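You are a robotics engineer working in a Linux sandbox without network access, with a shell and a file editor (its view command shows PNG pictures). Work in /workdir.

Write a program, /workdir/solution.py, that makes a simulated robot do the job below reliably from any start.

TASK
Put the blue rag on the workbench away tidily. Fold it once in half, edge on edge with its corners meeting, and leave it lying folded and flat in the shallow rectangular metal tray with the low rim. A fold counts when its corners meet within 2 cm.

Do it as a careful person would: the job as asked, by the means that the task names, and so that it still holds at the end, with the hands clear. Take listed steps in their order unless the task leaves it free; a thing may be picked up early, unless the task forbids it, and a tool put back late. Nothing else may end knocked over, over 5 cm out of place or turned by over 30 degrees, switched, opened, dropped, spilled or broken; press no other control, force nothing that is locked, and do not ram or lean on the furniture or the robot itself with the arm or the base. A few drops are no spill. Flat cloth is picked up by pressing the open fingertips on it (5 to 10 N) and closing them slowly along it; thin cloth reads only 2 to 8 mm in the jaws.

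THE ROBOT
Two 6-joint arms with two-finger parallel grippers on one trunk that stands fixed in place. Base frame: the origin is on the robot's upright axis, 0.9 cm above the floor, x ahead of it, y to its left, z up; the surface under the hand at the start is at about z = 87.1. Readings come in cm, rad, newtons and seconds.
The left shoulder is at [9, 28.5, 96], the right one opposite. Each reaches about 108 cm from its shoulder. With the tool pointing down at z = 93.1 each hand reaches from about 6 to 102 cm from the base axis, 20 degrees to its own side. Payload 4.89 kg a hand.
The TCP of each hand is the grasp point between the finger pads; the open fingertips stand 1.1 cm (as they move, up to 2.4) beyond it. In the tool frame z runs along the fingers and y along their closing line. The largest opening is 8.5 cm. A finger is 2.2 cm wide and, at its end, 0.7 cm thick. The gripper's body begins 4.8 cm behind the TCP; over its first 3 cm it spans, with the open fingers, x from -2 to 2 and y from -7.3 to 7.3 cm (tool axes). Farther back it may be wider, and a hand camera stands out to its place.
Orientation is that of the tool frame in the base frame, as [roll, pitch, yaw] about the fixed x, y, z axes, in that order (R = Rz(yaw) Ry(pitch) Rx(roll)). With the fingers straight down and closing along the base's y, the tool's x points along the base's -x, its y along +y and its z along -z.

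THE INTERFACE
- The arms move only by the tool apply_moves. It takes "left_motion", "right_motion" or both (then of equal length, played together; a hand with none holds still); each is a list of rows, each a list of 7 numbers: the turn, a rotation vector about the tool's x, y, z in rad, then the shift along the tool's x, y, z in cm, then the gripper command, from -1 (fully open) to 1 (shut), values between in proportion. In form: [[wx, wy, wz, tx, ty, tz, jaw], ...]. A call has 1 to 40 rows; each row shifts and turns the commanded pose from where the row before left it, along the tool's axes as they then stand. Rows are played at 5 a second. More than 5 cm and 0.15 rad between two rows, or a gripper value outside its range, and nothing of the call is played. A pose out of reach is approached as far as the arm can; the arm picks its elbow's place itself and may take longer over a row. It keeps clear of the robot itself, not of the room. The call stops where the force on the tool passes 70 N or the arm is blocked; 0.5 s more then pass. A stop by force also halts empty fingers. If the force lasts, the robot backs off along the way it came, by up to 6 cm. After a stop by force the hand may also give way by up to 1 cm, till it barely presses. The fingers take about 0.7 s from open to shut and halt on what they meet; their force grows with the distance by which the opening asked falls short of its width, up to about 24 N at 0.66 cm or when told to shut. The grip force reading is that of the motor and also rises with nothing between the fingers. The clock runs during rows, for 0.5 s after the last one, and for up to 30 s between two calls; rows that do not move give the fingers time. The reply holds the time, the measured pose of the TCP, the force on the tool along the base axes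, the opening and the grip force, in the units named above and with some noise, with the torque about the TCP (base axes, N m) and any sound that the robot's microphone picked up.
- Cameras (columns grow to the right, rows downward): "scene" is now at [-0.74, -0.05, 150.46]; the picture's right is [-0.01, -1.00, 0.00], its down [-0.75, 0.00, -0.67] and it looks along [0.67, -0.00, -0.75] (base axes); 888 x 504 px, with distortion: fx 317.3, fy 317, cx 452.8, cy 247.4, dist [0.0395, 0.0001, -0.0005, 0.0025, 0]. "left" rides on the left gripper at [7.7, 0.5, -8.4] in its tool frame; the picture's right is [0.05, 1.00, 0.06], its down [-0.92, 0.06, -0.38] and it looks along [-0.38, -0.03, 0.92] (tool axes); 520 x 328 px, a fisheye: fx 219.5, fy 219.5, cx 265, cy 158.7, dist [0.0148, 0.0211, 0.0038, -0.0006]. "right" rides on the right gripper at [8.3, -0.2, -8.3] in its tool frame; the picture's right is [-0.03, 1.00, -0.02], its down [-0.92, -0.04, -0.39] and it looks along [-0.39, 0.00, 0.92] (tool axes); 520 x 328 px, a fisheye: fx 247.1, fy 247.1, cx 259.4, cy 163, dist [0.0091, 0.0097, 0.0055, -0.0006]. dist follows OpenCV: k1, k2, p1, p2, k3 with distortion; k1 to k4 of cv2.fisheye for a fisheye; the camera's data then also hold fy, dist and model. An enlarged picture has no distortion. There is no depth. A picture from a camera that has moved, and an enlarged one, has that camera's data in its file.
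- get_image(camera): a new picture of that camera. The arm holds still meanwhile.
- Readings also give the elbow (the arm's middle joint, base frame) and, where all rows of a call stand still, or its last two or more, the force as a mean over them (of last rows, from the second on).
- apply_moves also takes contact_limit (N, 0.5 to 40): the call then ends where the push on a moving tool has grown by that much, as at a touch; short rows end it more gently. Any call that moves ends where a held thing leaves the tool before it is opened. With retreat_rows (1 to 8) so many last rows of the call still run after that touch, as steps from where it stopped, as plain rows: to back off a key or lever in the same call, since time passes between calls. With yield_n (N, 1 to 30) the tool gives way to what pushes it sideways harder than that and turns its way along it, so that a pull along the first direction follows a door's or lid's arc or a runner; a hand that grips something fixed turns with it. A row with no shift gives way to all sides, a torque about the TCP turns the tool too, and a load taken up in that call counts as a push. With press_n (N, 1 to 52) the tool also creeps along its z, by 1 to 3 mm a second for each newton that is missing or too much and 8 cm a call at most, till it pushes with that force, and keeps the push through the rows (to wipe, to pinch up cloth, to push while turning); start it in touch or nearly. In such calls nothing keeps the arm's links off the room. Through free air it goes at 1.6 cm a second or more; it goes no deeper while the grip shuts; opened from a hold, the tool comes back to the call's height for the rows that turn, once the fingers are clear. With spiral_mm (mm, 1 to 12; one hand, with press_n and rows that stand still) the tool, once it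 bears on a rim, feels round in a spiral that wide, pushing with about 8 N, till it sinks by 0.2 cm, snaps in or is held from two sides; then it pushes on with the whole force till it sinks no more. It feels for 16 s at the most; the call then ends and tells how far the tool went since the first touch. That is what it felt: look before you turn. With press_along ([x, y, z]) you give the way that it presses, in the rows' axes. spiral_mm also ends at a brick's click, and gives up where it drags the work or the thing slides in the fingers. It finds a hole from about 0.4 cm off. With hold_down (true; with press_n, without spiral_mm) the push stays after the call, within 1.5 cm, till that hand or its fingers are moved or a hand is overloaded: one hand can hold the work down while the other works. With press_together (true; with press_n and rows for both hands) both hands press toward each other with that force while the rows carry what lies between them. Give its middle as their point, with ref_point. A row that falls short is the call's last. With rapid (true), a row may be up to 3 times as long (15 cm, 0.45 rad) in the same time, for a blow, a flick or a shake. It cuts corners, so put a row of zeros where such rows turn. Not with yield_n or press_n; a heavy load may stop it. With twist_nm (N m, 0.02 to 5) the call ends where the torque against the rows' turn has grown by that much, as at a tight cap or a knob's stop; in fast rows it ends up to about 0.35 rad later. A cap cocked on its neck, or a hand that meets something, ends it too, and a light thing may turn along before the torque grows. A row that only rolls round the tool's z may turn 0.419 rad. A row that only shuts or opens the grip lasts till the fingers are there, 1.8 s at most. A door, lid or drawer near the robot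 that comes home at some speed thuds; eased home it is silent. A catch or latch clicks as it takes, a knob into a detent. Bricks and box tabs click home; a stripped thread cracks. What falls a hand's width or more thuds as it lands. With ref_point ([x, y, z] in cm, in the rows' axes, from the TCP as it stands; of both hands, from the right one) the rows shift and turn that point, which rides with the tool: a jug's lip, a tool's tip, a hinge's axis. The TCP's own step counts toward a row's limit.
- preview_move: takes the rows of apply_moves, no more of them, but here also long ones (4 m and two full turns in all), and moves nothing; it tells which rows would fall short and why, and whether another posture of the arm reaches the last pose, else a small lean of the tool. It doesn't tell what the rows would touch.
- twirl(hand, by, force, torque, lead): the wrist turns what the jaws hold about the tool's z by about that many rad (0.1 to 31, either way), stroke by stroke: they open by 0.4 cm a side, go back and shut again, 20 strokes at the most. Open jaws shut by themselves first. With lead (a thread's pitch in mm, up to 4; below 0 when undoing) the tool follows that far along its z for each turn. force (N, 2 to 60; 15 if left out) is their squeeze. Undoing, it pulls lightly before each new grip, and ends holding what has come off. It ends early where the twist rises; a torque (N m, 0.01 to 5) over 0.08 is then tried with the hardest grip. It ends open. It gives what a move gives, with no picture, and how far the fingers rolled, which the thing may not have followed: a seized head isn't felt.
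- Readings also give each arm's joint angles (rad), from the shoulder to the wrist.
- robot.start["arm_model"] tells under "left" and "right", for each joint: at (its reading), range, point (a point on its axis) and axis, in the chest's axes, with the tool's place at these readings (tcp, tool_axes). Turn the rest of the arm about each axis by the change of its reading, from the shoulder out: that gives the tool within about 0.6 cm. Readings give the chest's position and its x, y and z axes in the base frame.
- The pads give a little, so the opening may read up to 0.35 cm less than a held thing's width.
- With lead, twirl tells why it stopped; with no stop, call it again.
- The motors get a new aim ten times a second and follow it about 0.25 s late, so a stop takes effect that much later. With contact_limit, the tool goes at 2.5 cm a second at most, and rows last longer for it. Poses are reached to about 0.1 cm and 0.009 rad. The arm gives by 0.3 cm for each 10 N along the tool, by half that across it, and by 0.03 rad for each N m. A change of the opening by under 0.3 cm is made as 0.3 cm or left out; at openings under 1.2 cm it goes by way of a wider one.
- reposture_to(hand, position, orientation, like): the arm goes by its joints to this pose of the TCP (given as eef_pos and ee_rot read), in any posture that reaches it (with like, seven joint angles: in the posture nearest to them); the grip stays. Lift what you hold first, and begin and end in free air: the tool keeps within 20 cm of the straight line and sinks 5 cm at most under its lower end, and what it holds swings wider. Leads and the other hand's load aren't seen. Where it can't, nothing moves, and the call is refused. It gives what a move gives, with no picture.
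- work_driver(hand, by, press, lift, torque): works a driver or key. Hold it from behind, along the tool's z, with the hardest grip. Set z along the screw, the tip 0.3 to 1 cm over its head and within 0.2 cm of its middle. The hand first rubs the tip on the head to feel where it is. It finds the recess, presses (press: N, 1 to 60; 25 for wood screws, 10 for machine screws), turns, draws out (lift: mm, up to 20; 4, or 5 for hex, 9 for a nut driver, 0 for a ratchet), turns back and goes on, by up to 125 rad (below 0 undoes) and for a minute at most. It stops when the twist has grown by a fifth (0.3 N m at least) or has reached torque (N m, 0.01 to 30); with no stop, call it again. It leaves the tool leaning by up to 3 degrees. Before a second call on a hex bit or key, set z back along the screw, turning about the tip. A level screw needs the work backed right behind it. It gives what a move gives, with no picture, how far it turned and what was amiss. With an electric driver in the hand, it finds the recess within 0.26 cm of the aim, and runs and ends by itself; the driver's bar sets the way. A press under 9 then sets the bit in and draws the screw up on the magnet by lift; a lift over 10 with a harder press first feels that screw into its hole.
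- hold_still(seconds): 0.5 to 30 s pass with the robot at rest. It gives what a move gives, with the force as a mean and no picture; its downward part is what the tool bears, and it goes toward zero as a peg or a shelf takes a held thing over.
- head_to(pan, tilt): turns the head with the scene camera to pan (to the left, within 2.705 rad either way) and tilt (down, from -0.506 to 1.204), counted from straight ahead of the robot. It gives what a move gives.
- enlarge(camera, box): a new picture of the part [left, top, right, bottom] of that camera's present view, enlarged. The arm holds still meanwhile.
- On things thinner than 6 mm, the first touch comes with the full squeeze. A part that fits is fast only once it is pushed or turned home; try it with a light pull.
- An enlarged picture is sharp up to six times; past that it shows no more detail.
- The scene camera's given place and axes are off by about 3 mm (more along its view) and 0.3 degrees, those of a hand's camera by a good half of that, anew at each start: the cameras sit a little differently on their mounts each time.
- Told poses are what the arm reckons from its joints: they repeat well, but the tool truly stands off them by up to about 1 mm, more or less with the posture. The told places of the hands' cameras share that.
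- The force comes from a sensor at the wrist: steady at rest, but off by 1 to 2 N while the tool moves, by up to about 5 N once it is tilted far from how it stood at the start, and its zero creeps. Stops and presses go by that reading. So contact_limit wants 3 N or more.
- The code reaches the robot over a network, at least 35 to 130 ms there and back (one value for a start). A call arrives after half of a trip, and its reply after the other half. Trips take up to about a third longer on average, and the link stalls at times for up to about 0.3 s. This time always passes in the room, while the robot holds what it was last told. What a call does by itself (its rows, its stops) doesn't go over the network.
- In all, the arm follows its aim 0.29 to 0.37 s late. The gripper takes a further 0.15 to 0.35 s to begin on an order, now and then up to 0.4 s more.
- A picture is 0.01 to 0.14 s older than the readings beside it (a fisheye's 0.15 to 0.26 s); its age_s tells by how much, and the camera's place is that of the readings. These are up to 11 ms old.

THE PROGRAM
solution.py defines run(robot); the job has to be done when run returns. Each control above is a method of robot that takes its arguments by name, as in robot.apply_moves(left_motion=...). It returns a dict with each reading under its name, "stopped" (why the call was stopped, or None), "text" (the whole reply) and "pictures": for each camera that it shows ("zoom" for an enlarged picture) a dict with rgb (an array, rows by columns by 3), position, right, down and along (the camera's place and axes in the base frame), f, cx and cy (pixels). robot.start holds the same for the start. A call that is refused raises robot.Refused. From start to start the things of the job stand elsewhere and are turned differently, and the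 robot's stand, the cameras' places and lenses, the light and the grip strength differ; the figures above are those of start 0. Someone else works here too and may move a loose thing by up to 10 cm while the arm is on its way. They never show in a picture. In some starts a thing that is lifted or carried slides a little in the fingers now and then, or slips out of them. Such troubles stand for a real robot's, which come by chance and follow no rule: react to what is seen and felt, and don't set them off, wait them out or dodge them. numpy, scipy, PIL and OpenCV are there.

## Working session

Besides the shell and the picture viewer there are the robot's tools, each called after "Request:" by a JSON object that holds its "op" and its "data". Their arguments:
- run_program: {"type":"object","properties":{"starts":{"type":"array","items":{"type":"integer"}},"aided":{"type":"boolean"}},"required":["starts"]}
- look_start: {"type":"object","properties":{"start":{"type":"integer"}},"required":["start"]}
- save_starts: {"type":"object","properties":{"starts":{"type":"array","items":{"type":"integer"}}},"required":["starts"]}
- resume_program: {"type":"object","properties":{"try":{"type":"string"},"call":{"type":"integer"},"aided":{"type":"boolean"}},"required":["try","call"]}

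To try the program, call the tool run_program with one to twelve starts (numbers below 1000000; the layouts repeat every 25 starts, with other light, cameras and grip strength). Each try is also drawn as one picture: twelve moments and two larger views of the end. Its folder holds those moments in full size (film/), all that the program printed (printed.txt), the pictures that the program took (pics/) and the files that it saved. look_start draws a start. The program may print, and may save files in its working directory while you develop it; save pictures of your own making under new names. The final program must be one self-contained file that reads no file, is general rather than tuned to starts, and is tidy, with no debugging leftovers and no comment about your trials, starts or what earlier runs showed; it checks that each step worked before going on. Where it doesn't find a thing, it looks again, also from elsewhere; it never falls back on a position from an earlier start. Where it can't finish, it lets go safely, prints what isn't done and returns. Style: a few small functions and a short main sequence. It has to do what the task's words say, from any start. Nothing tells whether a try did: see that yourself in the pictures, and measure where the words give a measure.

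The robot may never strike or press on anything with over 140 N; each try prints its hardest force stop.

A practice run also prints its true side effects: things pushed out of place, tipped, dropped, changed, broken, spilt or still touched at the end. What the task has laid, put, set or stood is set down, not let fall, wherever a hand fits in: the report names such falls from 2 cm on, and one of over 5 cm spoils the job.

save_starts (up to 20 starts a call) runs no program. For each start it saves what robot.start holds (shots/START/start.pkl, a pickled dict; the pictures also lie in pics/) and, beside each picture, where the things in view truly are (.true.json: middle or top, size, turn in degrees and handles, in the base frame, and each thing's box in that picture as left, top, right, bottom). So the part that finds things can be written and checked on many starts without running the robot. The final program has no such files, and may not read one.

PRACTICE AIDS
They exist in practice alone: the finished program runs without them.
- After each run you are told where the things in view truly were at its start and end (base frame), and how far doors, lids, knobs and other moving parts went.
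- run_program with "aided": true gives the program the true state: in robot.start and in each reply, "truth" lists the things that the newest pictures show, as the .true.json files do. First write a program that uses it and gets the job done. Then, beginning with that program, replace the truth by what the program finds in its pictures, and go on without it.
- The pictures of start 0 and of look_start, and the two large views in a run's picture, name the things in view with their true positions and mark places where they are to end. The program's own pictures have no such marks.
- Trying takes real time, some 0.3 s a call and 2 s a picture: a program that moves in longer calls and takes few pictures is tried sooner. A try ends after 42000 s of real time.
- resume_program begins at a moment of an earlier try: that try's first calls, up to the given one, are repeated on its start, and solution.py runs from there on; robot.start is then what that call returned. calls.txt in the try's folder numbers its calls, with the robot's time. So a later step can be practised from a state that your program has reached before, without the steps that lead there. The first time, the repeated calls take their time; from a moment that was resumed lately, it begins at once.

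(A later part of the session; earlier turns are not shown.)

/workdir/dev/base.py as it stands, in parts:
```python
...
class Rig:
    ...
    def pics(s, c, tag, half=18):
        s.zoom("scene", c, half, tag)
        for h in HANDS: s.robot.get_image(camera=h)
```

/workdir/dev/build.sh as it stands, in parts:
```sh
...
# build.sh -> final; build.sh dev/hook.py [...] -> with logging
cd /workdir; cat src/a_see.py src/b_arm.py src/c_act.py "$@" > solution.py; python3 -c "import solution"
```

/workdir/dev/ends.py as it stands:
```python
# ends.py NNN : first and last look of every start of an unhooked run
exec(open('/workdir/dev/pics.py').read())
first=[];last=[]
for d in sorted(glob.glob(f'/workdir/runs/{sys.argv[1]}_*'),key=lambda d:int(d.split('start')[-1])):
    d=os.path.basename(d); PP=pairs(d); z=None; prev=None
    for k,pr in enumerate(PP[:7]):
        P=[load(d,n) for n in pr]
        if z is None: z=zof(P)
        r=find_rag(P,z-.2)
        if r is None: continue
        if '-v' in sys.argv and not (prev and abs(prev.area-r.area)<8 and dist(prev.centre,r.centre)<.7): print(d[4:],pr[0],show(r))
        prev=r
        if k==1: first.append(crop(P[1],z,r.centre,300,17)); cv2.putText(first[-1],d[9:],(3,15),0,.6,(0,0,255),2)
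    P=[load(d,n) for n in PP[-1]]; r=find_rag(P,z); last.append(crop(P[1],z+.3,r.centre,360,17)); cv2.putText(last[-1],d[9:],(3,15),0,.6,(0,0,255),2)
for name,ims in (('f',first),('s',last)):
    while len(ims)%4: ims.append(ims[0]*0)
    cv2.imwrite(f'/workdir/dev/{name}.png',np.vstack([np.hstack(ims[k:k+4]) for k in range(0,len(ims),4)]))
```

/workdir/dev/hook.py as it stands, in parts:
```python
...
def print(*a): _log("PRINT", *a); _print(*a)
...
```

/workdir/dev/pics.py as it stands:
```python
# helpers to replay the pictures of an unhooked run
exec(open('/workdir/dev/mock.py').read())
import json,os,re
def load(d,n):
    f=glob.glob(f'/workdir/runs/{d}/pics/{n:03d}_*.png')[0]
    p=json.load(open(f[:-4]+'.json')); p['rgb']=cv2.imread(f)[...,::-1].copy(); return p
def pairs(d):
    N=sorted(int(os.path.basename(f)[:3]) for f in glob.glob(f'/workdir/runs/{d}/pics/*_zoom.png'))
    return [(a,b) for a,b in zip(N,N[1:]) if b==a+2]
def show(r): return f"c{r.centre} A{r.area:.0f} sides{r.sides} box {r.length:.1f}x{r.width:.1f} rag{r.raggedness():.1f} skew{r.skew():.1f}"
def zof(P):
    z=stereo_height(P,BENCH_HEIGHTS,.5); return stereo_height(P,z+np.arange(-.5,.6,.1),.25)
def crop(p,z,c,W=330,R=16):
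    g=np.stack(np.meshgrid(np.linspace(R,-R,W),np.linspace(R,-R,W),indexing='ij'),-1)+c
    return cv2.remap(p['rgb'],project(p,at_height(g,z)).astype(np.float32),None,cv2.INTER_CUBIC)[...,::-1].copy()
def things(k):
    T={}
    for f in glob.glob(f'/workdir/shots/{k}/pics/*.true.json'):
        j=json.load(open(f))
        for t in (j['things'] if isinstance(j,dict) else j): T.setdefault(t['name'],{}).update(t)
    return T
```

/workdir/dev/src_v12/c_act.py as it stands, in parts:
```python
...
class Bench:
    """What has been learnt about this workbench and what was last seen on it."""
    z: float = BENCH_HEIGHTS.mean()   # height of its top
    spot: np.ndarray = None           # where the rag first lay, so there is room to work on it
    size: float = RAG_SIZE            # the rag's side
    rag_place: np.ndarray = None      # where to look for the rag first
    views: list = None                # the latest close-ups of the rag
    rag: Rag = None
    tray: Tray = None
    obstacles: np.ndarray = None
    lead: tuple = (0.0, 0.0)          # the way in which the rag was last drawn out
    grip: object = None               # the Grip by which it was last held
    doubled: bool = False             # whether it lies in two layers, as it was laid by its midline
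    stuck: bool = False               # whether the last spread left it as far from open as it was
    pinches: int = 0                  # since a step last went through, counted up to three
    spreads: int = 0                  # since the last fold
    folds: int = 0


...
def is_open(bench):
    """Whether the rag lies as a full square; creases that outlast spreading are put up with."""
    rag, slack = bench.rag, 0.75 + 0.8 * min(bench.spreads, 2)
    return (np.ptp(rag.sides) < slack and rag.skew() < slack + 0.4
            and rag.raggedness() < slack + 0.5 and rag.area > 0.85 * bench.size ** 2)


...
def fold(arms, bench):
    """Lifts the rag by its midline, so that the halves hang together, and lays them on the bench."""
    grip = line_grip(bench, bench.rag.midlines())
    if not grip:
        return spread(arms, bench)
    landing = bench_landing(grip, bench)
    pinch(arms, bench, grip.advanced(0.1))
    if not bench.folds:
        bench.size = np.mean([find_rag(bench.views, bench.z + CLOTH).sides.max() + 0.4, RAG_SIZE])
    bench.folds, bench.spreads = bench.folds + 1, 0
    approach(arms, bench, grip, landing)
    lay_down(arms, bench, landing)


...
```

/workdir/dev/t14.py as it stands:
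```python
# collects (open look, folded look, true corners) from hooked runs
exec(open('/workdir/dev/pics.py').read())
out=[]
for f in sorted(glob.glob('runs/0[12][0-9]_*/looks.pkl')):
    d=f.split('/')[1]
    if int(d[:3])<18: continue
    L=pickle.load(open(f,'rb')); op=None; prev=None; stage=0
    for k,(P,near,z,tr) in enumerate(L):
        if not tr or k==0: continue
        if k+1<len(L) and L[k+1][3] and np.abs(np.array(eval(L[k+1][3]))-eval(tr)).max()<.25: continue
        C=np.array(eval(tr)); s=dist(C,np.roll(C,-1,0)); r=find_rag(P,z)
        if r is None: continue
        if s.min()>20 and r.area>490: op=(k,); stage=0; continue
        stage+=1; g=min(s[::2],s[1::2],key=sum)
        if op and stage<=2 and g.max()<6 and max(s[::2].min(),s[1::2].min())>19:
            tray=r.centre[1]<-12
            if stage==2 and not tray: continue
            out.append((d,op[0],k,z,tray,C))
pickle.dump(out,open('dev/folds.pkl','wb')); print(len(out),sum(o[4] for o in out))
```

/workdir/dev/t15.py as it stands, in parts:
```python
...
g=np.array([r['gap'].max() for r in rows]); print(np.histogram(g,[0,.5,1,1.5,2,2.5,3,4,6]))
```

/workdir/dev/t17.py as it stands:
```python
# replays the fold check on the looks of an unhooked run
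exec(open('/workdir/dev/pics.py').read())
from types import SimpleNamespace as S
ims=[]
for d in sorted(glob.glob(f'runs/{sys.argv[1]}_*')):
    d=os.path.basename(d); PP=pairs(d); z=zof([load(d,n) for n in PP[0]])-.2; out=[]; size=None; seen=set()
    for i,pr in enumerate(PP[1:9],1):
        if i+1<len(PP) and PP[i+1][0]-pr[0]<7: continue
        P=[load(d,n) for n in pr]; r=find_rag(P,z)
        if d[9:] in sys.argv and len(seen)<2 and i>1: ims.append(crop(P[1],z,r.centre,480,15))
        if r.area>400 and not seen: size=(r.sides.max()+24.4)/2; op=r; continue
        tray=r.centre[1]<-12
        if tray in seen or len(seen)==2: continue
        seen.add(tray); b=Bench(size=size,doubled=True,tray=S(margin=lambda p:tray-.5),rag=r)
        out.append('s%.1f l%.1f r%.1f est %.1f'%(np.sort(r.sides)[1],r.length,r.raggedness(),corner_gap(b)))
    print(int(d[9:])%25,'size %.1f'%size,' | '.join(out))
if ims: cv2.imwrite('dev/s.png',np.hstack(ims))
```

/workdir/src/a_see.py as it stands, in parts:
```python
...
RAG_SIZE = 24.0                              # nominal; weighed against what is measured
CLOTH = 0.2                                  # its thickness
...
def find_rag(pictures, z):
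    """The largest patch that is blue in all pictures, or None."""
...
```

```bash
cd /workdir && cat > dev/t18.py <<'E'
exec(open('/workdir/dev/pics.py').read())
R=pickle.load(open('dev/foldrows.pkl','rb')); np.set_printoptions(precision=1)
rows=[]
for r in R:
    size=(r['osides'].max()+24.4)/2+.4*r['tray']
    est=1.25*np.hypot(max(0,2*np.sort(r['sides'])[1]+1.2-size),max(0,r['box'][1]-size))
    rows.append((est,r['gap'].max(),r['tray'],r['d'],r['osides'],r['rag']))
for t in (0,1):
    print('tray' if t else 'bench',sum(x[2]==t for x in rows),' '.join('%.1f:%.1f'%x[:2] for x in sorted(rows,key=lambda x:-x[0]) if x[2]==t and (x[0]>1.5 or x[1]>1.7)))
print('natural bench folds: |s0-s2|, max-min(s0,s2), gap')
N=[(abs(x[4][0]-x[4][2]),x[4].max()-x[4][[0,2]].min(),x[1]) for x in rows if not x[2] and int(x[3][:3]) in (20,22,25,26)]
print(' '.join('%.1f/%.1f:%.1f'%n for n in sorted(N)))
E
OMP_NUM_THREADS=1 python3 dev/t18.py; OMP_NUM_THREADS=1 python3 dev/ends.py 027 -v | awk '$5 ~ /A[45]/ || $4 ~ /A[45]/ || $6 ~ /A[45]/' | cut -c1-110; python3 dev/t17.py 027
```

```text
bench 86 5.5:4.3 5.1:4.1 4.7:3.6 3.7:2.5 3.3:3.0 3.1:3.0 2.1:2.2 2.0:2.8 1.9:3.0 1.6:1.0 1.5:2.6 1.0:2.3 0.5:2.1 0.1:1.9
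tray 66 4.1:4.1 2.8:3.1 2.7:3.2 2.6:3.7 2.5:5.9 2.3:2.1 2.3:2.5 2.2:1.8 1.8:1.9 1.7:1.4 1.6:1.4 1.6:2.4 1.6:1.9 1.5:1.4 1.4:1.9 1.2:1.9 1.2:2.5 0.4:1.8
natural bench folds: |s0-s2|, max-min(s0,s2), gap
0.0/0.3:0.5 0.0/0.3:1.0 0.0/0.7:1.1 0.0/0.8:0.6 0.0/0.6:0.7 0.0/0.2:1.1 0.1/0.2:0.6 0.1/0.4:1.0 0.1/0.5:0.7 0.1/0.6:0.9 0.1/0.8:0.9 0.1/0.4:0.8 0.1/0.6:0.4 0.1/0.3:0.4 0.1/0.5:1.0 0.1/0.1:1.3 0.1/0.5:0.5 0.1/0.2:0.5 0.2/0.3:0.8 0.2/0.3:1.4 0.2/0.8:0.8 0.2/0.2:1.0 0.2/0.9:0.6 0.2/0.2:1.9 0.2/0.6:1.0 0.3/0.3:0.8 0.3/0.6:0.8 0.3/0.3:0.7 0.3/0.6:0.9 0.3/0.7:0.9 0.3/0.4:0.5 0.3/1.2:1.1 0.3/0.3:0.6 0.3/0.3:0.4 0.4/0.6:0.5 0.7/0.7:1.7 0.7/0.7:1.0
start13 7 c[72.7  1.6] A442 sides[23.9 11.9 22.7 23.2] box 24.0x23.5 rag3.5 skew7.7
start13 44 c[70.4  1.5] A519 sides[22.3 22.8 22.8 22.6] box 24.0x23.5 rag1.2 skew0.1
start14 7 c[74.2  5.6] A462 sides[22.7 12.7 23.9 23.5] box 24.0x23.9 rag2.7 skew1.8
start14 44 c[72.2  6.3] A526 sides[22.9 19.7 23.9 22.6] box 24.1x24.1 rag2.9 skew0.9
start14 73 c[73.4  4.7] A528 sides[22.7 22.5 22.6 23.1] box 24.1x24.0 rag1.2 skew0.6
start15 7 c[74.8  5.1] A560 sides[23.5 23.5 23.5 23.9] box 24.8x24.5 rag0.9 skew0.2
start16 7 c[71.6 13.7] A544 sides[23.2 23.  22.5 23.8] box 24.6x24.2 rag1.1 skew0.4
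start17 7 c[74.8  0.6] A551 sides[22.4 23.3 23.5 23.8] box 24.7x24.4 rag1.2 skew0.6
start18 7 c[75.5 -6.7] A567 sides[23.5 23.6 23.5 24. ] box 24.8x24.7 rag0.9 skew0.3
start19 7 c[73.5  6.9] A483 sides[23.1 22.5 16.8 23.4] box 23.7x23.3 rag2.6 skew1.9
start19 44 c[70.9  8. ] A512 sides[21.6 23.  22.8 22.6] box 24.2x23.4 rag1.2 skew1.7
start20 7 c[72.9 -5.5] A555 sides[23.3 23.5 23.2 23.6] box 24.5x24.5 rag0.9 skew0.3
start21 7 c[74.6  3.5] A532 sides[23.  23.1 22.5 23.1] box 24.1x23.8 rag1.1 skew0.2
start22 7 c[72.8 -0.6] A539 sides[21.2 23.6 23.4 23.4] box 24.9x24.0 rag1.2 skew0.0
start22 44 c[69.1 -1.3] A553 sides[23.1 23.5 23.5 23.2] box 24.5x24.3 rag1.0 skew0.2
start23 7 c[74.6 18.1] A472 sides[23.9 23.5 23.1 14.7] box 25.1x23.6 rag1.2 skew5.4
start23 46 c[71.8 17.5] A547 sides[23.  22.5 23.3 23.4] box 24.4x24.2 rag1.1 skew0.6
start24 7 c[79.2  5.8] A553 sides[23.1 23.5 23.  23.7] box 24.8x24.2 rag1.0 skew0.3
13 size 23.6 s11.3 l23.7 r0.6 est 0.3 | s11.4 l24.5 r0.6 est 0.5
14 size 23.8 s11.1 l24.2 r0.9 est 0.6 | s11.7 l24.8 r1.1 est 1.0
15 size 24.1 s11.7 l24.7 r0.5 est 0.9 | s11.7 l25.3 r0.9 est 1.0
16 size 24.0 s12.4 l24.2 r0.9 est 2.5 | s12.7 l24.8 r0.9 est 2.8
17 size 23.9 s11.5 l24.1 r1.1 est 0.4 | s12.1 l24.9 r1.2 est 1.7
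18 size 24.1 s12.0 l24.6 r0.4 est 1.4 | s11.9 l24.9 r0.7 est 0.9
19 size 23.7 s11.3 l24.0 r0.9 est 0.4 | s11.7 l24.2 r1.0 est 0.5
20 size 24.0 s11.5 l24.3 r0.9 est 0.4 | s11.5 l24.7 r0.9 est 0.3
21 size 23.9 s11.3 l24.4 r1.0 est 0.6 | s11.6 l24.7 r0.9 est 0.4
22 size 24.0 s11.8 l24.2 r0.6 est 1.1 | s11.7 l24.8 r0.8 est 0.6
23 size 23.9 s11.6 l24.3 r0.8 est 0.8 | s11.7 l24.9 r1.0 est 0.8
24 size 24.1 s11.8 l24.5 r0.4 est 1.0 | s11.8 l24.9 r0.6 est 0.6
```

```bash
cd /workdir && cat dev/t15.py | head -30; sed -i "s#runs/0\[12\]\[0-9\]_#runs/0[123][0-9]_#" dev/t14.py && OMP_NUM_THREADS=1 python3 dev/t14.py
```

```text
exec(open('/workdir/dev/pics.py').read())
D=pickle.load(open('dev/folds.pkl','rb')); rows=[]; last=None
for d,k0,k,z,tray,C in D:
    if d!=last: L=pickle.load(open(f'runs/{d}/looks.pkl','rb')); last=d
    o=find_rag(L[k0][0],z); r=find_rag(L[k][0],z); s=dist(C,np.roll(C,-1,0))
    if s[::2].sum()>s[1::2].sum(): C=np.roll(C,1,0)
    u=unit((C[:2].mean(0)-C[2:].mean(0))[:2]); v=left_of(u); v*=np.sign((r.centre-C.mean(0)[:2])@v)
    e=np.array([C[0]-C[1],C[3]-C[2]])
    rows.append(dict(d=d,k=k,z=z,tray=tray,C=C,u=u,v=v,gap=np.linalg.norm(e,axis=1),along=e[:,:2]@v,shear=e[:,:2]@u,osides=o.sides,oarea=o.area,obox=(o.width,o.length),
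        sides=r.sides,quad=r.quad,outline=r.outline,area=r.area,box=(r.width,r.length),rag=r.raggedness(),singles=[find_rag([p],z).outline for p in L[k][0]],cams=[p['position'] for p in L[k][0]]))
pickle.dump(rows,open('dev/foldrows.pkl','wb'))
g=np.array([r['gap'].max() for r in rows]); print(np.histogram(g,[0,.5,1,1.5,2,2.5,3,4,6]))
194 80
```

```bash
cd /workdir && export OMP_NUM_THREADS=1 && python3 dev/t15.py && cat > dev/t19.py <<'E'
exec(open('/workdir/dev/pics.py').read())
R=pickle.load(open('dev/foldrows.pkl','rb')); D=pickle.load(open('dev/folds.pkl','rb')); np.set_printoptions(precision=2)
first={}
for r,d in zip(R,D):
    first.setdefault(d[0],(d[1],r['osides'],r['oarea'])); r['redo']=first[d[0]][0]!=d[1]; r['fs']=first[d[0]][1]; r['fa']=first[d[0]][2]
def est(r,size):
    size=size+.4*r['tray']
    return np.hypot(max(0,2*np.sort(r['sides'])[1]+1.2-size),max(0,r['box'][1]-size))
for redo in (0,1):
  for t in (0,1):
    S=[r for r in R if r['redo']==redo and r['tray']==t]; g=np.array([r['gap'].max() for r in S])
    print('redo' if redo else 'first','tray' if t else 'bench',len(S),'bad',(g>2).sum())
    for nm,f in (('first',lambda r:(r['fs'].max()+24.4)/2),('last',lambda r:(r['osides'].max()+24.4)/2),('mean',lambda r:r['osides'].mean()+.7))[:1+2*redo]:
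        e=np.array([est(r,f(r)) for r in S]); o=np.argsort(-e)
        print('  ',nm,'bias %.2f sd %.2f'%((e-g).mean(),(e-g).std()),' '.join('%.1f:%.1f'%(e[i],g[i]) for i in o if 1.3<e[i]<3 or (g[i]>2 and e[i]<3)))
E
python3 dev/t19.py
```

```text
(array([13, 70, 58, 17, 10,  6, 14,  6]), array([0. , 0.5, 1. , 1.5, 2. , 2.5, 3. , 4. , 6. ]))
first bench 88 bad 20
   first bias -0.31 sd 0.50 3.0:2.5 3.0:3.5 2.9:3.8 2.7:3.9 2.7:3.0 2.5:3.0 2.3:3.2 2.2:3.3 2.0:3.4 1.7:2.2 1.6:2.8 1.6:3.0 1.3:2.4 0.8:2.3
first tray 56 bad 9
   first bias -0.57 sd 0.46 2.2:3.1 2.2:3.7 2.1:3.2 1.9:3.0 1.9:2.5 1.9:2.1 1.6:1.8 1.5:1.9 1.4:1.4 1.3:1.4 1.3:2.4 0.8:2.5
redo bench 26 bad 5
   first bias -1.10 sd 0.65 1.0:2.6 0.8:2.8 0.7:2.6 0.2:2.1 0.1:2.1
   last bias -0.87 sd 0.62 1.2:2.6 1.1:2.6 1.1:2.8 0.4:2.1 0.4:2.1
   mean bias -0.27 sd 0.63 2.3:2.8 1.9:1.2 1.8:1.3 1.7:2.6 1.7:0.5 1.5:1.3 1.5:1.0 1.4:2.6 1.4:1.8 1.3:1.9 1.1:2.1 0.5:2.1
redo tray 24 bad 2
   first bias -1.04 sd 0.92 1.7:5.9 1.2:3.1
   last bias -0.76 sd 0.88 2.0:5.9 1.7:3.1
   mean bias -0.15 sd 0.86 2.6:5.9 2.2:3.1 2.2:1.9 2.0:1.4 1.8:1.1 1.8:1.8 1.8:1.1 1.8:1.3 1.7:1.8 1.7:1.0 1.6:1.8 1.5:1.3
```

```bash
cd /workdir && cat dev/ed.py && python3 - <<'E'
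p='src/c_act.py'; s=open(p).read()
def rep(a,b):
    global s
    assert s.count(a)==1,(a,s.count(a)); s=s.replace(a,b)
rep("0.75 + 0.8 * min(bench.spreads, 2)","0.75 + 0.18 * min(bench.spreads, 3) ** 2")
rep("""    if not bench.folds:
        bench.size = np.mean([find_rag(bench.views, bench.z + CLOTH).sides.max() + 0.4, RAG_SIZE])
    bench.folds, bench.spreads = bench.folds + 1, 0
""","""    bench.size = np.mean([find_rag(bench.views, bench.z + CLOTH).sides.max() + 0.4, RAG_SIZE])
    bench.spreads = 0
""")
rep("    folds: int = 0\n","")
open(p,'w').write(s)
E
grep -n "folds" src/*.py; dev/build.sh && OMP_NUM_THREADS=1 OPENBLAS_NUM_THREADS=1 python3 dev/dry.py 2>&1 | tail -8 | cut -c1-200; dev/build.sh dev/hook.py; cat dev/l.sh dev/st.sh
```

```text
import re
class Ed:
    def __init__(e,p): e.p=p; e.s=open(p).read()
    def __enter__(e): return e
    def __exit__(e,t,*a):
        if not t: open(e.p,'w').write(e.s)
    def rep(e,a,b,n=1):
        assert e.s.count(a)>=1 and (n==0 or e.s.count(a)==n),(a,e.s.count(a)); e.s=e.s.replace(a,b)
    def func(e,name,new):
        m=re.search(r'^def '+name+r'\(.*?(?=^\n\n(?:def |# ---|@data|class )|\Z)',e.s,re.S|re.M); assert m,name
        e.s=e.s[:m.start()]+new.lstrip('\n')+e.s[m.end():]
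17 ptp 1.73 open 0 shift 3.0 [-0.1 -0.1 1 1.1 0 1.6 -0.1 -1 3.9 1 1.7 -1.7 1 23.4 1] ok way 1 aside 0.0 cost 0.3 -0.2
18 ptp 0.31 open 1 shift 1.0 -0.0 19.6 3.9 ok way 1 aside 0.0 cost 0.3 -0.2
19 ptp 6.34 open 0 shift -0.1 [0.4 0.1 1 3.8 1 1.7 1.7 1 4.7 1 2.1 -1.4 -1 4.3 1] ok way 1 aside 0.0 cost 0.2 -0.2
20 ptp 0.28 open 1 shift 0.0 -0.1 19.5 13.4 ok way -1 aside 0.0 cost 0.3 -0.3
21 ptp 0.91 open 0 shift 0.0 [0.2 0.1 1 8.0 1 1.1 0.1 -1 10.2 1 1.9 1.7 1 8.8 1] ok way -1 aside 4.5 cost 1.0 -0.0
22 ptp 2.73 open 0 shift 0.0 [0.3 0.1 1 5.0 1 0.8 0.0 -1 9.4 1 1.7 -1.5 1 25.7 1] ok way -1 aside 3.0 cost 0.8 -0.1
23 ptp 9.15 open 0 shift 0.1 [1.1 0.2 -1 8.7 1 1.7 -1.4 1 22.9 1 2.7 -3.0 1 None 0] ok way 1 aside 0.0 cost 0.0 -0.2
24 ptp 0.77 open 0 shift 0.5 [0.1 0.1 1 2.9 1 0.9 0.1 -1 3.4 1 2.0 -1.5 1 25.2 1] ok way 1 aside 0.0 cost 0.4 -0.2
#!/bin/bash
# l.sh NNN : short logs of a run
for d in /workdir/runs/$1_start${2:-*}; do echo "== ${d##*/}"; grep -v "^  File\|^    \|^rag_pictures\|^Traceback\|^$\|^FOLD\|^SPREAD" $d/log.txt | awk '!/^  [0-9]+ t=/ || /stopped|sound/' | awk '/TRUE/{t=$0; next} /^misfit/{m=m" "$2; t=""; next} /^find_tray/{f=f" "$NF; next} {if(t&&n++)print t; t=""; print} END{print "misfit" m " tray" f}' | cut -c1-200; done
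#!/bin/bash
# st.sh NNN: per end [near half longer by, near half further left by, distance]
for d in /workdir/runs/$1_start${2:-*}; do f=$d/log.txt; echo "${d##*_start} $(grep -o '^VAR.*\|^SPREAD\|^STAT.*\|^GRIP.*\|way.*aside [-0-9.]*\|^PRINT.*' $f | sed 's/STAT/|/; s/GRIP/g/; s/VAR [0-9]*//' | tr -s ' ' | tr '\n' ' ') $(grep '^look c' $f | tail -1 | grep -o 'box.*rag[0-9.]*\|margin [-0-9.]*' | tr '\n' ' ')"; done
```

Request:
{"op": "run_program", "data": {"starts": [391247,397,422,447,391,416,392,417,380,405,394,398], "aided": true}}

```text
start 391247: the program ran to its end; ended at 186 s after 108 calls; force stops 0; side effects: none; picture: runs/033_start391247/film.png
truly, at the start (base frame, cm): blue rag middle [72.7, -0.8, 87.9], its own corners [[62.9, -14.2, 88.2], [84.3, -12.6, 87.9], [83.7, 11.6, 87.8], [59.9, 9.7, 87.9]], 98% lying open; hatch lid pan top [71.1, -29.4, 87.9], turned -9.0 degrees; hatch lid pan middle [71.1, -29.4, 88.6], turned -9.0 degrees; rough welded bracket middle [73.1, 38.6, 88.4], turned -12.0 degrees; sander switch middle [82.2, 43.4, 92.0], turned to -0.0 degrees (shut 0.0, open 36.0)
truly, at the end (base frame, cm): blue rag middle [71.3, -29.3, 88.5], its own corners [[84.4, -25.9, 88.3], [83.7, -25.6, 88.9], [60.8, -21.8, 88.8], [61.3, -21.8, 88.5]], 52% lying open; hatch lid pan top [71.1, -29.4, 87.9], turned -9.0 degrees; hatch lid pan middle [71.1, -29.4, 88.6], turned -9.0 degrees; hand brush middle [97.7, -20.9, 91.6], turned 2.0 degrees
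truly, parts that move: sander switch turns from 0 (shut) to 36 (open) degrees: -0 at the start, -0 to -0 on the way, -0 at the end; parts scale tare button slides from 0 (shut) to 2 (open) mm: -0 at the start, -0 to -0 on the way, -0 at the end; sanding disc turns from 0 (shut) to 360 (open) degrees: 0 at the start, 0 to 0 on the way, 0 at the end; right workbench drawer slides from 0 (shut) to 385 (open) mm: 0 at the start, 0 to 0 on the way, 0 at the end
The rag lies folded in the tray.

start 397: the program ran to its end; ended at 252 s after 146 calls; force stops 0; side effects: none; picture: runs/033_start397/film.png
truly, at the start (base frame, cm): blue rag middle [72.7, -0.8, 87.9], its own corners [[62.9, -14.2, 88.2], [84.3, -12.6, 87.9], [83.7, 11.6, 87.8], [59.9, 9.7, 87.9]], 98% lying open; hatch lid pan top [71.1, -29.4, 87.9], turned -9.0 degrees; hatch lid pan middle [71.1, -29.4, 88.6], turned -9.0 degrees; rough welded bracket middle [73.1, 38.6, 88.4], turned -12.0 degrees; sander switch middle [82.2, 43.4, 92.0], turned to -0.0 degrees (shut 0.0, open 36.0)
truly, at the end (base frame, cm): blue rag middle [70.6, -29.6, 88.4], its own corners [[83.9, -26.1, 88.5], [81.1, -27.3, 88.4], [59.4, -23.0, 88.2], [60.7, -22.0, 88.3]], 51% lying open; hatch lid pan top [71.1, -29.4, 87.9], turned -9.0 degrees; hatch lid pan middle [71.1, -29.4, 88.6], turned -9.0 degrees; hand brush middle [97.7, -20.9, 91.6], turned 2.0 degrees
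truly, parts that move: sander switch turns from 0 (shut) to 36 (open) degrees: -0 at the start, -0 to -0 on the way, -0 at the end; parts scale tare button slides from 0 (shut) to 2 (open) mm: -0 at the start, -0 to -0 on the way, -0 at the end; sanding disc turns from 0 (shut) to 360 (open) degrees: 0 at the start, 0 to 0 on the way, 0 at the end; right workbench drawer slides from 0 (shut) to 385 (open) mm: 0 at the start, 0 to 0 on the way, 0 at the end
Setback: the fingers caught no cloth
The rag lies folded in the tray.

start 422: the program ran to its end; ended at 1092 s after 580 calls; force stops 0; side effects: rag has a corner folded over; picture: runs/033_start422/film.png
truly, at the start (base frame, cm): blue rag middle [72.7, -0.8, 87.9], its own corners [[62.9, -14.2, 88.2], [84.3, -12.6, 87.9], [83.7, 11.6, 87.8], [59.9, 9.7, 87.9]], 98% lying open; hatch lid pan top [71.1, -29.4, 87.9], turned -9.0 degrees; hatch lid pan middle [71.1, -29.4, 88.6], turned -9.0 degrees; rough welded bracket middle [73.1, 38.6, 88.4], turned -12.0 degrees; sander switch middle [82.2, 43.4, 92.0], turned to -0.0 degrees (shut 0.0, open 36.0); hand brush middle [97.7, -20.9, 91.6], turned 2.0 degrees; parts scale tare button middle [93.3, 22.2, 89.7], slid to -0.0 (shut 0.0, open 0.2); rough welded bracket middle [71.6, 56.6, 88.4], turned -26.0 degrees; sanding disc middle [92.8, 43.9, 100.3], turned to 0.0 degrees (shut 0.0, open 360.0)
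truly, at the end (base frame, cm): blue rag middle [70.8, 2.2, 88.3], its own corners [[65.3, 0.3, 88.7], [60.2, -5.5, 88.2], [79.2, -3.2, 87.8], [79.2, 12.3, 88.6]], 58% lying open; hatch lid pan top [71.1, -29.4, 87.9], turned -9.0 degrees; hatch lid pan middle [71.1, -29.4, 88.6], turned -9.0 degrees; parts scale tare button middle [93.3, 22.2, 89.7], slid to -0.0 (shut 0.0, open 0.2); hand brush middle [97.7, -20.9, 91.6], turned 2.0 degrees; rough welded bracket middle [73.1, 38.6, 88.4], turned -12.0 degrees; parts bin middle [102.1, -6.0, 94.0], turned -92.0 degrees; sanding disc middle [92.8, 43.9, 100.3], turned to 0.0 degrees (shut 0.0, open 360.0); parts scale middle [102.9, 18.9, 88.7], turned -142.0 degrees; sander switch middle [82.2, 43.4, 92.0], turned to -0.0 degrees (shut 0.0, open 36.0)
truly, parts that move: sander switch turns from 0 (shut) to 36 (open) degrees: -0 at the start, -0 to -0 on the way, -0 at the end; parts scale tare button slides from 0 (shut) to 2 (open) mm: -0 at the start, -0 to -0 on the way, -0 at the end; sanding disc turns from 0 (shut) to 360 (open) degrees: 0 at the start, 0 to 0 on the way, 0 at the end; right workbench drawer slides from 0 (shut) to 385 (open) mm: 0 at the start, 0 to 0 on the way, 0 at the end
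Setback: there is no clear way into the tray
Setback: the fingers caught no cloth
Setback: the fingers caught no cloth
Setback: stopped in row 32 (right hand): the held thing left the tool; the commanded pose is now the measured one
Not done: the rag is not lying folded in the tray.

start 447: the program ran to its end; ended at 141 s after 86 calls; force stops 0; side effects: none; picture: runs/033_start447/film.png
truly, at the start (base frame, cm): blue rag middle [72.7, -0.8, 87.9], its own corners [[62.9, -14.2, 88.2], [84.3, -12.6, 87.9], [83.7, 11.6, 87.8], [59.9, 9.7, 87.9]], 98% lying open; hatch lid pan top [71.1, -29.4, 87.9], turned -9.0 degrees; hatch lid pan middle [71.1, -29.4, 88.6], turned -9.0 degrees; rough welded bracket middle [73.1, 38.6, 88.4], turned -12.0 degrees; sander switch middle [82.2, 43.4, 92.0], turned to -0.0 degrees (shut 0.0, open 36.0)
truly, at the end (base frame, cm): blue rag middle [70.9, -29.6, 88.3], its own corners [[84.2, -25.7, 88.2], [83.8, -26.7, 88.6], [60.2, -22.2, 88.3], [60.6, -22.0, 88.2]], 51% lying open; hatch lid pan top [71.1, -29.4, 87.9], turned -9.0 degrees; hatch lid pan middle [71.1, -29.4, 88.6], turned -9.0 degrees; hand brush middle [97.7, -20.9, 91.6], turned 2.0 degrees
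truly, parts that move: sander switch turns from 0 (shut) to 36 (open) degrees: -0 at the start, -0 to -0 on the way, -0 at the end; sanding disc turns from 0 (shut) to 360 (open) degrees: 0 at the start, 0 to 0 on the way, 0 at the end; parts scale tare button slides from 0 (shut) to 2 (open) mm: -0 at the start, -0 to -0 on the way, -0 at the end; right workbench drawer slides from 0 (shut) to 385 (open) mm: 0 at the start, 0 to 0 on the way, 0 at the end
The rag lies folded in the tray.

start 391: the program ran to its end; ended at 143 s after 86 calls; force stops 0; side effects: none; picture: runs/033_start391/film.png
truly, at the start (base frame, cm): blue rag middle [71.7, 14.0, 88.5], its own corners [[62.2, -0.6, 88.4], [85.5, 4.6, 88.4], [80.2, 27.6, 88.4], [58.0, 23.1, 88.5]], 99% lying open; hatch lid pan top [65.2, -19.9, 88.5], turned 79.0 degrees; rough welded bracket middle [58.1, 55.2, 89.0], turned 16.0 degrees; hatch lid pan middle [65.2, -19.9, 89.1], turned 79.0 degrees; sander switch middle [75.0, 58.2, 92.6], turned to -0.0 degrees (shut 0.0, open 36.0)
truly, at the end (base frame, cm): blue rag middle [64.8, -20.4, 89.0], its own corners [[56.9, -31.7, 89.0], [56.9, -30.9, 88.9], [61.9, -7.7, 89.0], [61.0, -8.5, 88.9]], 52% lying open; hatch lid pan top [65.2, -19.9, 88.5], turned 79.0 degrees; hatch lid pan middle [65.2, -19.9, 89.1], turned 79.0 degrees
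truly, parts that move: sander switch turns from 0 (shut) to 36 (open) degrees: -0 at the start, -0 to -0 on the way, -0 at the end; parts scale tare button slides from 0 (shut) to 2 (open) mm: -0 at the start, -0 to -0 on the way, -0 at the end; sanding disc turns from 0 (shut) to 360 (open) degrees: 0 at the start, 0 to 0 on the way, 0 at the end; right workbench drawer slides from 0 (shut) to 385 (open) mm: 0 at the start, 0 to 0 on the way, 0 at the end
The rag lies folded in the tray.

start 416: the program ran to its end; ended at 135 s after 86 calls; force stops 0; side effects: none; picture: runs/033_start416/film.png
truly, at the start (base frame, cm): blue rag middle [71.7, 14.0, 88.5], its own corners [[62.2, -0.6, 88.4], [85.5, 4.6, 88.4], [80.2, 27.6, 88.4], [58.0, 23.1, 88.5]], 99% lying open; hatch lid pan top [65.2, -19.9, 88.5], turned 79.0 degrees; hatch lid pan middle [65.2, -19.9, 89.1], turned 79.0 degrees; rough welded bracket middle [58.1, 55.2, 89.0], turned 16.0 degrees; sander switch middle [75.0, 58.2, 92.6], turned to -0.0 degrees (shut 0.0, open 36.0); sanding disc middle [85.4, 60.2, 100.8], turned to 0.0 degrees (shut 0.0, open 360.0); rough welded bracket middle [58.8, 72.4, 89.0], turned 58.0 degrees
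truly, at the end (base frame, cm): blue rag middle [64.3, -19.9, 89.0], its own corners [[56.1, -31.0, 89.0], [56.5, -30.7, 88.8], [61.3, -7.3, 89.1], [61.1, -7.8, 89.2]], 52% lying open; hatch lid pan top [65.2, -19.9, 88.5], turned 79.0 degrees; hatch lid pan middle [65.2, -19.9, 89.1], turned 79.0 degrees
truly, parts that move: sander switch turns from 0 (shut) to 36 (open) degrees: -0 at the start, -0 to -0 on the way, -0 at the end; sanding disc turns from 0 (shut) to 360 (open) degrees: 0 at the start, 0 to 0 on the way, 0 at the end; parts scale tare button slides from 0 (shut) to 2 (open) mm: -0 at the start, -0 to -0 on the way, -0 at the end; right workbench drawer slides from 0 (shut) to 385 (open) mm: 0 at the start, 0 to 0 on the way, 0 at the end
The rag lies folded in the tray.

start 392: the program ran to its end; ended at 185 s after 109 calls; force stops 0; side effects: none; picture: runs/033_start392/film.png
truly, at the start (base frame, cm): blue rag middle [74.9, 0.5, 88.3], its own corners [[62.0, -11.1, 88.2], [84.5, -12.6, 88.3], [87.6, 10.9, 88.2], [63.8, 13.0, 88.3]], 100% lying open; hatch lid pan top [68.5, -26.4, 88.3], turned -95.0 degrees; hatch lid pan middle [68.5, -26.4, 88.9], turned -95.0 degrees; rough welded bracket middle [76.3, 41.5, 88.8], turned 35.0 degrees; hand brush middle [99.0, -20.4, 92.0], turned -1.0 degrees
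truly, at the end (base frame, cm): blue rag middle [67.4, -27.3, 88.8], its own corners [[61.0, -39.6, 88.8], [61.4, -38.9, 88.8], [62.2, -15.5, 88.9], [62.3, -15.5, 89.4]], 51% lying open; hatch lid pan top [68.5, -26.4, 88.3], turned -95.0 degrees; hatch lid pan middle [68.5, -26.4, 88.9], turned -95.0 degrees
truly, parts that move: sanding disc turns from 0 (shut) to 360 (open) degrees: 0 at the start, 0 to 0 on the way, 0 at the end; sander switch turns from 0 (shut) to 36 (open) degrees: -0 at the start, -0 to -0 on the way, -0 at the end; parts scale tare button slides from 0 (shut) to 2 (open) mm: -0 at the start, -0 to -0 on the way, -0 at the end; right workbench drawer slides from 0 (shut) to 385 (open) mm: 0 at the start, 0 to 0 on the way, 0 at the end
The rag lies folded in the tray.

start 417: the program ran to its end; ended at 180 s after 109 calls; force stops 0; side effects: none; picture: runs/033_start417/film.png
truly, at the start (base frame, cm): blue rag middle [74.9, 0.5, 88.3], its own corners [[62.0, -11.1, 88.2], [84.5, -12.6, 88.3], [87.6, 10.9, 88.2], [63.8, 13.0, 88.3]], 100% lying open; hatch lid pan top [68.5, -26.4, 88.3], turned -95.0 degrees; hatch lid pan middle [68.5, -26.4, 88.9], turned -95.0 degrees; rough welded bracket middle [76.3, 41.5, 88.8], turned 35.0 degrees
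truly, at the end (base frame, cm): blue rag middle [68.4, -26.2, 88.7], its own corners [[62.4, -38.7, 88.6], [61.5, -37.0, 88.7], [63.4, -14.1, 88.8], [64.1, -14.6, 89.0]], 54% lying open; hatch lid pan top [68.5, -26.4, 88.3], turned -95.0 degrees; hatch lid pan middle [68.5, -26.4, 88.9], turned -95.0 degrees
truly, parts that move: parts scale tare button slides from 0 (shut) to 2 (open) mm: -0 at the start, -0 to -0 on the way, -0 at the end; sanding disc turns from 0 (shut) to 360 (open) degrees: 0 at the start, 0 to 0 on the way, 0 at the end; sander switch turns from 0 (shut) to 36 (open) degrees: -0 at the start, -0 to -0 on the way, -0 at the end; right workbench drawer slides from 0 (shut) to 385 (open) mm: 0 at the start, 0 to 0 on the way, 0 at the end
The rag lies folded in the tray.

start 380: the program ran to its end; ended at 141 s after 86 calls; force stops 0; side effects: none; picture: runs/033_start380/film.png
truly, at the start (base frame, cm): blue rag middle [75.7, 1.4, 88.6], its own corners [[65.4, -12.8, 88.5], [77.9, 4.0, 89.5], [87.2, 12.9, 88.5], [63.4, 11.3, 88.6]], 85% lying open; hatch lid pan top [68.8, -31.9, 88.6], turned 80.0 degrees; hatch lid pan middle [68.8, -31.9, 89.2], turned 80.0 degrees; rough welded bracket middle [70.3, 39.2, 89.1], turned 55.0 degrees; rough welded bracket middle [65.8, 56.3, 89.1], turned 47.0 degrees
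truly, at the end (base frame, cm): blue rag middle [68.1, -31.9, 89.1], its own corners [[60.3, -43.1, 89.7], [60.7, -42.9, 89.5], [64.9, -19.3, 89.1], [64.2, -19.8, 89.3]], 51% lying open; hatch lid pan top [68.8, -31.9, 88.6], turned 80.0 degrees; hatch lid pan middle [68.8, -31.9, 89.2], turned 80.0 degrees
truly, parts that move: sanding disc turns from 0 (shut) to 360 (open) degrees: 0 at the start, 0 to 0 on the way, 0 at the end; sander switch turns from 0 (shut) to 36 (open) degrees: -0 at the start, -0 to -0 on the way, -0 at the end; parts scale tare button slides from 0 (shut) to 2 (open) mm: -0 at the start, -0 to -0 on the way, -0 at the end; right workbench drawer slides from 0 (shut) to 385 (open) mm: 0 at the start, 0 to 0 on the way, 0 at the end
The rag lies folded in the tray.

start 405: the program ran to its end; ended at 144 s after 90 calls; force stops 0; side effects: none; picture: runs/033_start405/film.png
truly, at the start (base frame, cm): blue rag middle [75.7, 1.4, 88.6], its own corners [[65.4, -12.8, 88.5], [77.9, 4.0, 89.5], [87.2, 12.9, 88.5], [63.4, 11.3, 88.6]], 85% lying open; hatch lid pan top [68.8, -31.9, 88.6], turned 80.0 degrees; hatch lid pan middle [68.8, -31.9, 89.2], turned 80.0 degrees; rough welded bracket middle [70.3, 39.2, 89.1], turned 55.0 degrees
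truly, at the end (base frame, cm): blue rag middle [68.5, -32.0, 89.0], its own corners [[61.0, -43.4, 89.3], [60.5, -42.7, 89.2], [65.7, -19.3, 89.1], [64.8, -20.2, 89.1]], 52% lying open; hatch lid pan top [68.8, -31.9, 88.6], turned 80.0 degrees; hatch lid pan middle [68.8, -31.9, 89.2], turned 80.0 degrees
truly, parts that move: sanding disc turns from 0 (shut) to 360 (open) degrees: 0 at the start, 0 to 0 on the way, 0 at the end; sander switch turns from 0 (shut) to 36 (open) degrees: -0 at the start, -0 to -0 on the way, -0 at the end; parts scale tare button slides from 0 (shut) to 2 (open) mm: -0 at the start, -0 to -0 on the way, -0 at the end; right workbench drawer slides from 0 (shut) to 385 (open) mm: 0 at the start, 0 to 0 on the way, 0 at the end
The rag lies folded in the tray.

start 394: the program ran to its end; ended at 150 s after 91 calls; force stops 0; side effects: none; picture: runs/033_start394/film.png
truly, at the start (base frame, cm): blue rag middle [74.0, 7.6, 89.4], its own corners [[63.6, -6.1, 89.1], [87.2, -2.2, 89.1], [77.7, 18.8, 89.1], [62.0, 18.0, 89.1]], 91% lying open; hatch lid pan top [71.1, -22.7, 89.2], turned -88.0 degrees; rough welded bracket middle [65.5, 44.0, 89.6], turned 36.0 degrees; hatch lid pan middle [71.1, -22.7, 89.8], turned -88.0 degrees; rough welded bracket middle [64.8, 63.6, 89.6], turned -43.0 degrees; sander switch middle [82.5, 51.2, 93.3], turned to -0.0 degrees (shut 0.0, open 36.0); parts scale tare button middle [91.8, 20.7, 90.9], slid to -0.0 (shut 0.0, open 0.2)
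truly, at the end (base frame, cm): blue rag middle [70.6, -23.0, 89.6], its own corners [[65.4, -35.6, 89.7], [65.4, -35.2, 89.5], [65.1, -11.3, 89.9], [64.4, -12.2, 90.0]], 52% lying open; hatch lid pan top [71.1, -22.7, 89.2], turned -88.0 degrees; hatch lid pan middle [71.1, -22.7, 89.8], turned -88.0 degrees; hand brush middle [100.9, -18.7, 92.9], turned 5.0 degrees
truly, parts that move: sander switch turns from 0 (shut) to 36 (open) degrees: -0 at the start, -0 to -0 on the way, -0 at the end; parts scale tare button slides from 0 (shut) to 2 (open) mm: -0 at the start, -0 to -0 on the way, -0 at the end; right workbench drawer slides from 0 (shut) to 385 (open) mm: 0 at the start, 0 to 0 on the way, 0 at the end; sanding disc turns from 0 (shut) to 360 (open) degrees: 0 at the start, 0 to 0 on the way, 0 at the end
The rag lies folded in the tray.

start 398: the program ran to its end; ended at 188 s after 109 calls; force stops 0; side effects: none; picture: runs/033_start398/film.png
truly, at the start (base frame, cm): blue rag middle [74.2, 17.1, 87.5], its own corners [[68.3, 16.6, 87.4], [87.4, 6.3, 87.4], [83.5, 30.2, 87.3], [60.1, 25.6, 87.4]], 89% lying open; hatch lid pan top [74.2, -14.0, 87.4], turned 110.0 degrees; rough welded bracket middle [58.4, 54.9, 87.9], turned 0.0 degrees; sander switch middle [77.0, 61.5, 91.5], turned to -0.0 degrees (shut 0.0, open 36.0); hatch lid pan middle [74.2, -14.0, 88.0], turned 110.0 degrees; sanding disc middle [87.4, 63.5, 99.7], turned to 0.0 degrees (shut 0.0, open 360.0); rough welded bracket middle [58.1, 73.7, 87.9], turned 71.0 degrees
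truly, at the end (base frame, cm): blue rag middle [73.8, -14.3, 87.8], its own corners [[72.9, -28.2, 87.7], [72.3, -27.1, 87.8], [64.8, -5.2, 88.2], [64.4, -5.9, 88.5]], 52% lying open; hatch lid pan top [74.2, -14.0, 87.4], turned 110.0 degrees; hatch lid pan middle [74.2, -14.0, 88.0], turned 110.0 degrees; hand brush middle [102.9, -7.6, 91.1], turned 11.0 degrees; parts bin middle [103.8, 6.5, 93.5], turned -68.0 degrees
truly, parts that move: sander switch turns from 0 (shut) to 36 (open) degrees: -0 at the start, -0 to -0 on the way, -0 at the end; sanding disc turns from 0 (shut) to 360 (open) degrees: 0 at the start, 0 to 0 on the way, 0 at the end; parts scale tare button slides from 0 (shut) to 2 (open) mm: -0 at the start, -0 to -0 on the way, -0 at the end; right workbench drawer slides from 0 (shut) to 385 (open) mm: 0 at the start, 0 to 0 on the way, 0 at the end
The rag lies folded in the tray.
```

```bash
cd /workdir && export OMP_NUM_THREADS=1; dev/st.sh 033 | cut -c1-520; N=7 W=205 python3 dev/seq2.py 033_start397 033_start422:0-8 033_start417
```

```text
380 SPREAD g 0.15 0.2 way 1 aside 0.0 g 0.24 0.2 | L [ 0.7 -0.5 0.9] R [ 0.5 -0.2 0.6] h1.6 way 1 aside 0.0 g 0.15 0.15 | L [ 0.6 -0.6 0.9] R [ 0.4 -0.3 0.5] h0.9 PRINT The rag lies folded in the tray.  box 24.2x12.5 rag0.8 margin 1.6 
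391 SPREAD g 0.17 0.17 way 1 aside 0.0 g 0.23 0.33 | L [ 0.8 -0.8 1.1] R [ 0.3 -0.6 0.7] h1.8 way 1 aside 0.0 g 0.17 0.17 | L [ 0.7 -1. 1.2] R [-0.2 -0.8 0.8] h0.9 PRINT The rag lies folded in the tray.  box 24.9x12.5 rag0.9 margin 0.9 
391247 SPREAD g 0.15 0.15 SPREAD g 0.24 0.15 way -1 aside 3.0 g 0.2 0.15 | L [ 0. -0.2 0.4] R [-0.2 -0.6 0.9] h1.3 way -1 aside 4.5 g 0.15 0.15 | L [ 0.1 -0.5 0.6] R [-0.2 -0.7 1. ] h1.2 PRINT The rag lies folded in the tray.  box 24.7x12.7 rag0.9 margin 1.4 
392 SPREAD g 0.16 0.16 SPREAD g 0.2 0.16 way 1 aside 0.0 g 0.16 0.16 | L [-0.2 0.2 0.5] R [ 0.5 -0.7 0.9] h1.5 way 1 aside 0.0 g 0.16 0.16 | L [-0.1 0. 0.5] R [ 0.4 -0.7 0.8] h0.7 PRINT The rag lies folded in the tray.  box 24.8x12.4 rag0.8 margin 0.5 
394 SPREAD g 0.15 0.15 way 1 aside 0.0 g 0.2 0.2 | L [ 0.6 -0.7 0.9] R [ 0.1 -0.1 0.2] h1.2 way 1 aside 0.0 g 0.15 0.15 | L [ 0.7 -0.9 1.1] R [ 0. -0.4 0.4] h0.8 PRINT The rag lies folded in the tray.  box 24.2x12.4 rag0.9 margin 1.6 
397 SPREAD g 0.16 0.16 SPREAD PRINT Setback: the fingers caught no cloth way -1 aside 1.5 g 0.2 0.16 | L [ 0.3 -0.9 1. ] R [ 0.9 -1.7 1.9] h1.6 SPREAD g 0.16 0.16 way -1 aside 1.5 g 0.16 0.16 | L [ 0.8 -0.9 1.2] R [ 1.4 -2.4 2.9] h1.8 way -1 aside 3.0 g 0.2 0.32 | L [ 1.2 -1.1 1.6] R [ 1.6 -2.5 3. ] h1.0 PRINT The rag lies folded in the tray.  box 24.9x12.4 rag1.3 margin 1.4 
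398 SPREAD g 0.16 0.12 SPREAD g 0.16 0.2 way 1 aside 0.0 g 0.16 0.16 | L [ 0.5 -0.2 0.7] R [ 0.3 -0.8 0.9] h1.1 way 1 aside 0.0 g 0.16 0.16 | L [ 0.6 -0.5 0.9] R [-0.2 -1.2 1.3] h1.0 PRINT The rag lies folded in the tray.  box 24.8x12.1 rag0.7 margin 1.5 
405 SPREAD g 0.16 0.36 way 1 aside 0.0 g 0.24 0.32 | L [ 0.4 -0.8 0.9] R [-0.2 -0.2 0.3] h1.0 way 1 aside 0.0 g 0.2 0.16 | L [ 0.7 -1.1 1.3] R [-0.6 -0.6 0.9] h0.8 PRINT The rag lies folded in the tray.  box 24.9x12.5 rag0.8 margin 1.5 
416 SPREAD g 0.21 0.27 way 1 aside 0.0 g 0.21 0.21 | L [ 0. -0.5 0.5] R [ 0.4 -0.4 0.6] h1.3 way 1 aside 0.0 g 0.17 0.21 | L [ 0.1 -0.5 0.5] R [ 0.3 -0.4 0.5] h1.0 PRINT The rag lies folded in the tray.  box 24.6x12.6 rag0.9 margin 1.7 
417 SPREAD g 0.19 0.19 SPREAD g 0.15 0.15 way 1 aside 0.0 g 0.19 0.15 | L [ 0.1 -0.2 0.3] R [ 0.3 -1.4 1.4] h0.9 way 1 aside 0.0 g 0.15 0.19 | L [-0.7 -0.4 0.9] R [-1. -1.6 1.9] h1.2 PRINT The rag lies folded in the tray.  box 24.7x12.5 rag1.5 margin 1.6 
422 SPREAD g 0.16 0.16 way -1 aside 3.0 g 0.16 0.19 | L [-0.1 -0.6 0.6] R [-0.3 -0.3 0.5] h1.5 way -1 aside 3.0 g 0.16 0.16 PRINT Setback: there is no clear way into the tray SPREAD g 0.29 SPREAD g 0.29 0.16 SPREAD g 0.13 SPREAD g 0.19 0.16 SPREAD PRINT Setback: the fingers caught no cloth SPREAD g 0.26 0.19 SPREAD PRINT Setback: the fingers caught no cloth SPREAD g 0.45 0.29 SPREAD g 0.19 SPREAD g 0.16 0.13 PRINT Setback: stopped in row 32 (right hand): the held thing left the tool; the commanded pose is now the m
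447 SPREAD g 0.14 0.22 way -1 aside 3.0 g 0.22 0.32 | L [ 0. -0.3 0.4] R [ 0.9 -0.1 1. ] h2.1 way -1 aside 3.0 g 0.14 0.22 | L [ 0.3 -0.4 0.5] R [ 1. -0.2 1.1] h0.9 PRINT The rag lies folded in the tray.  box 24.4x12.0 rag0.4 margin 1.7 
```

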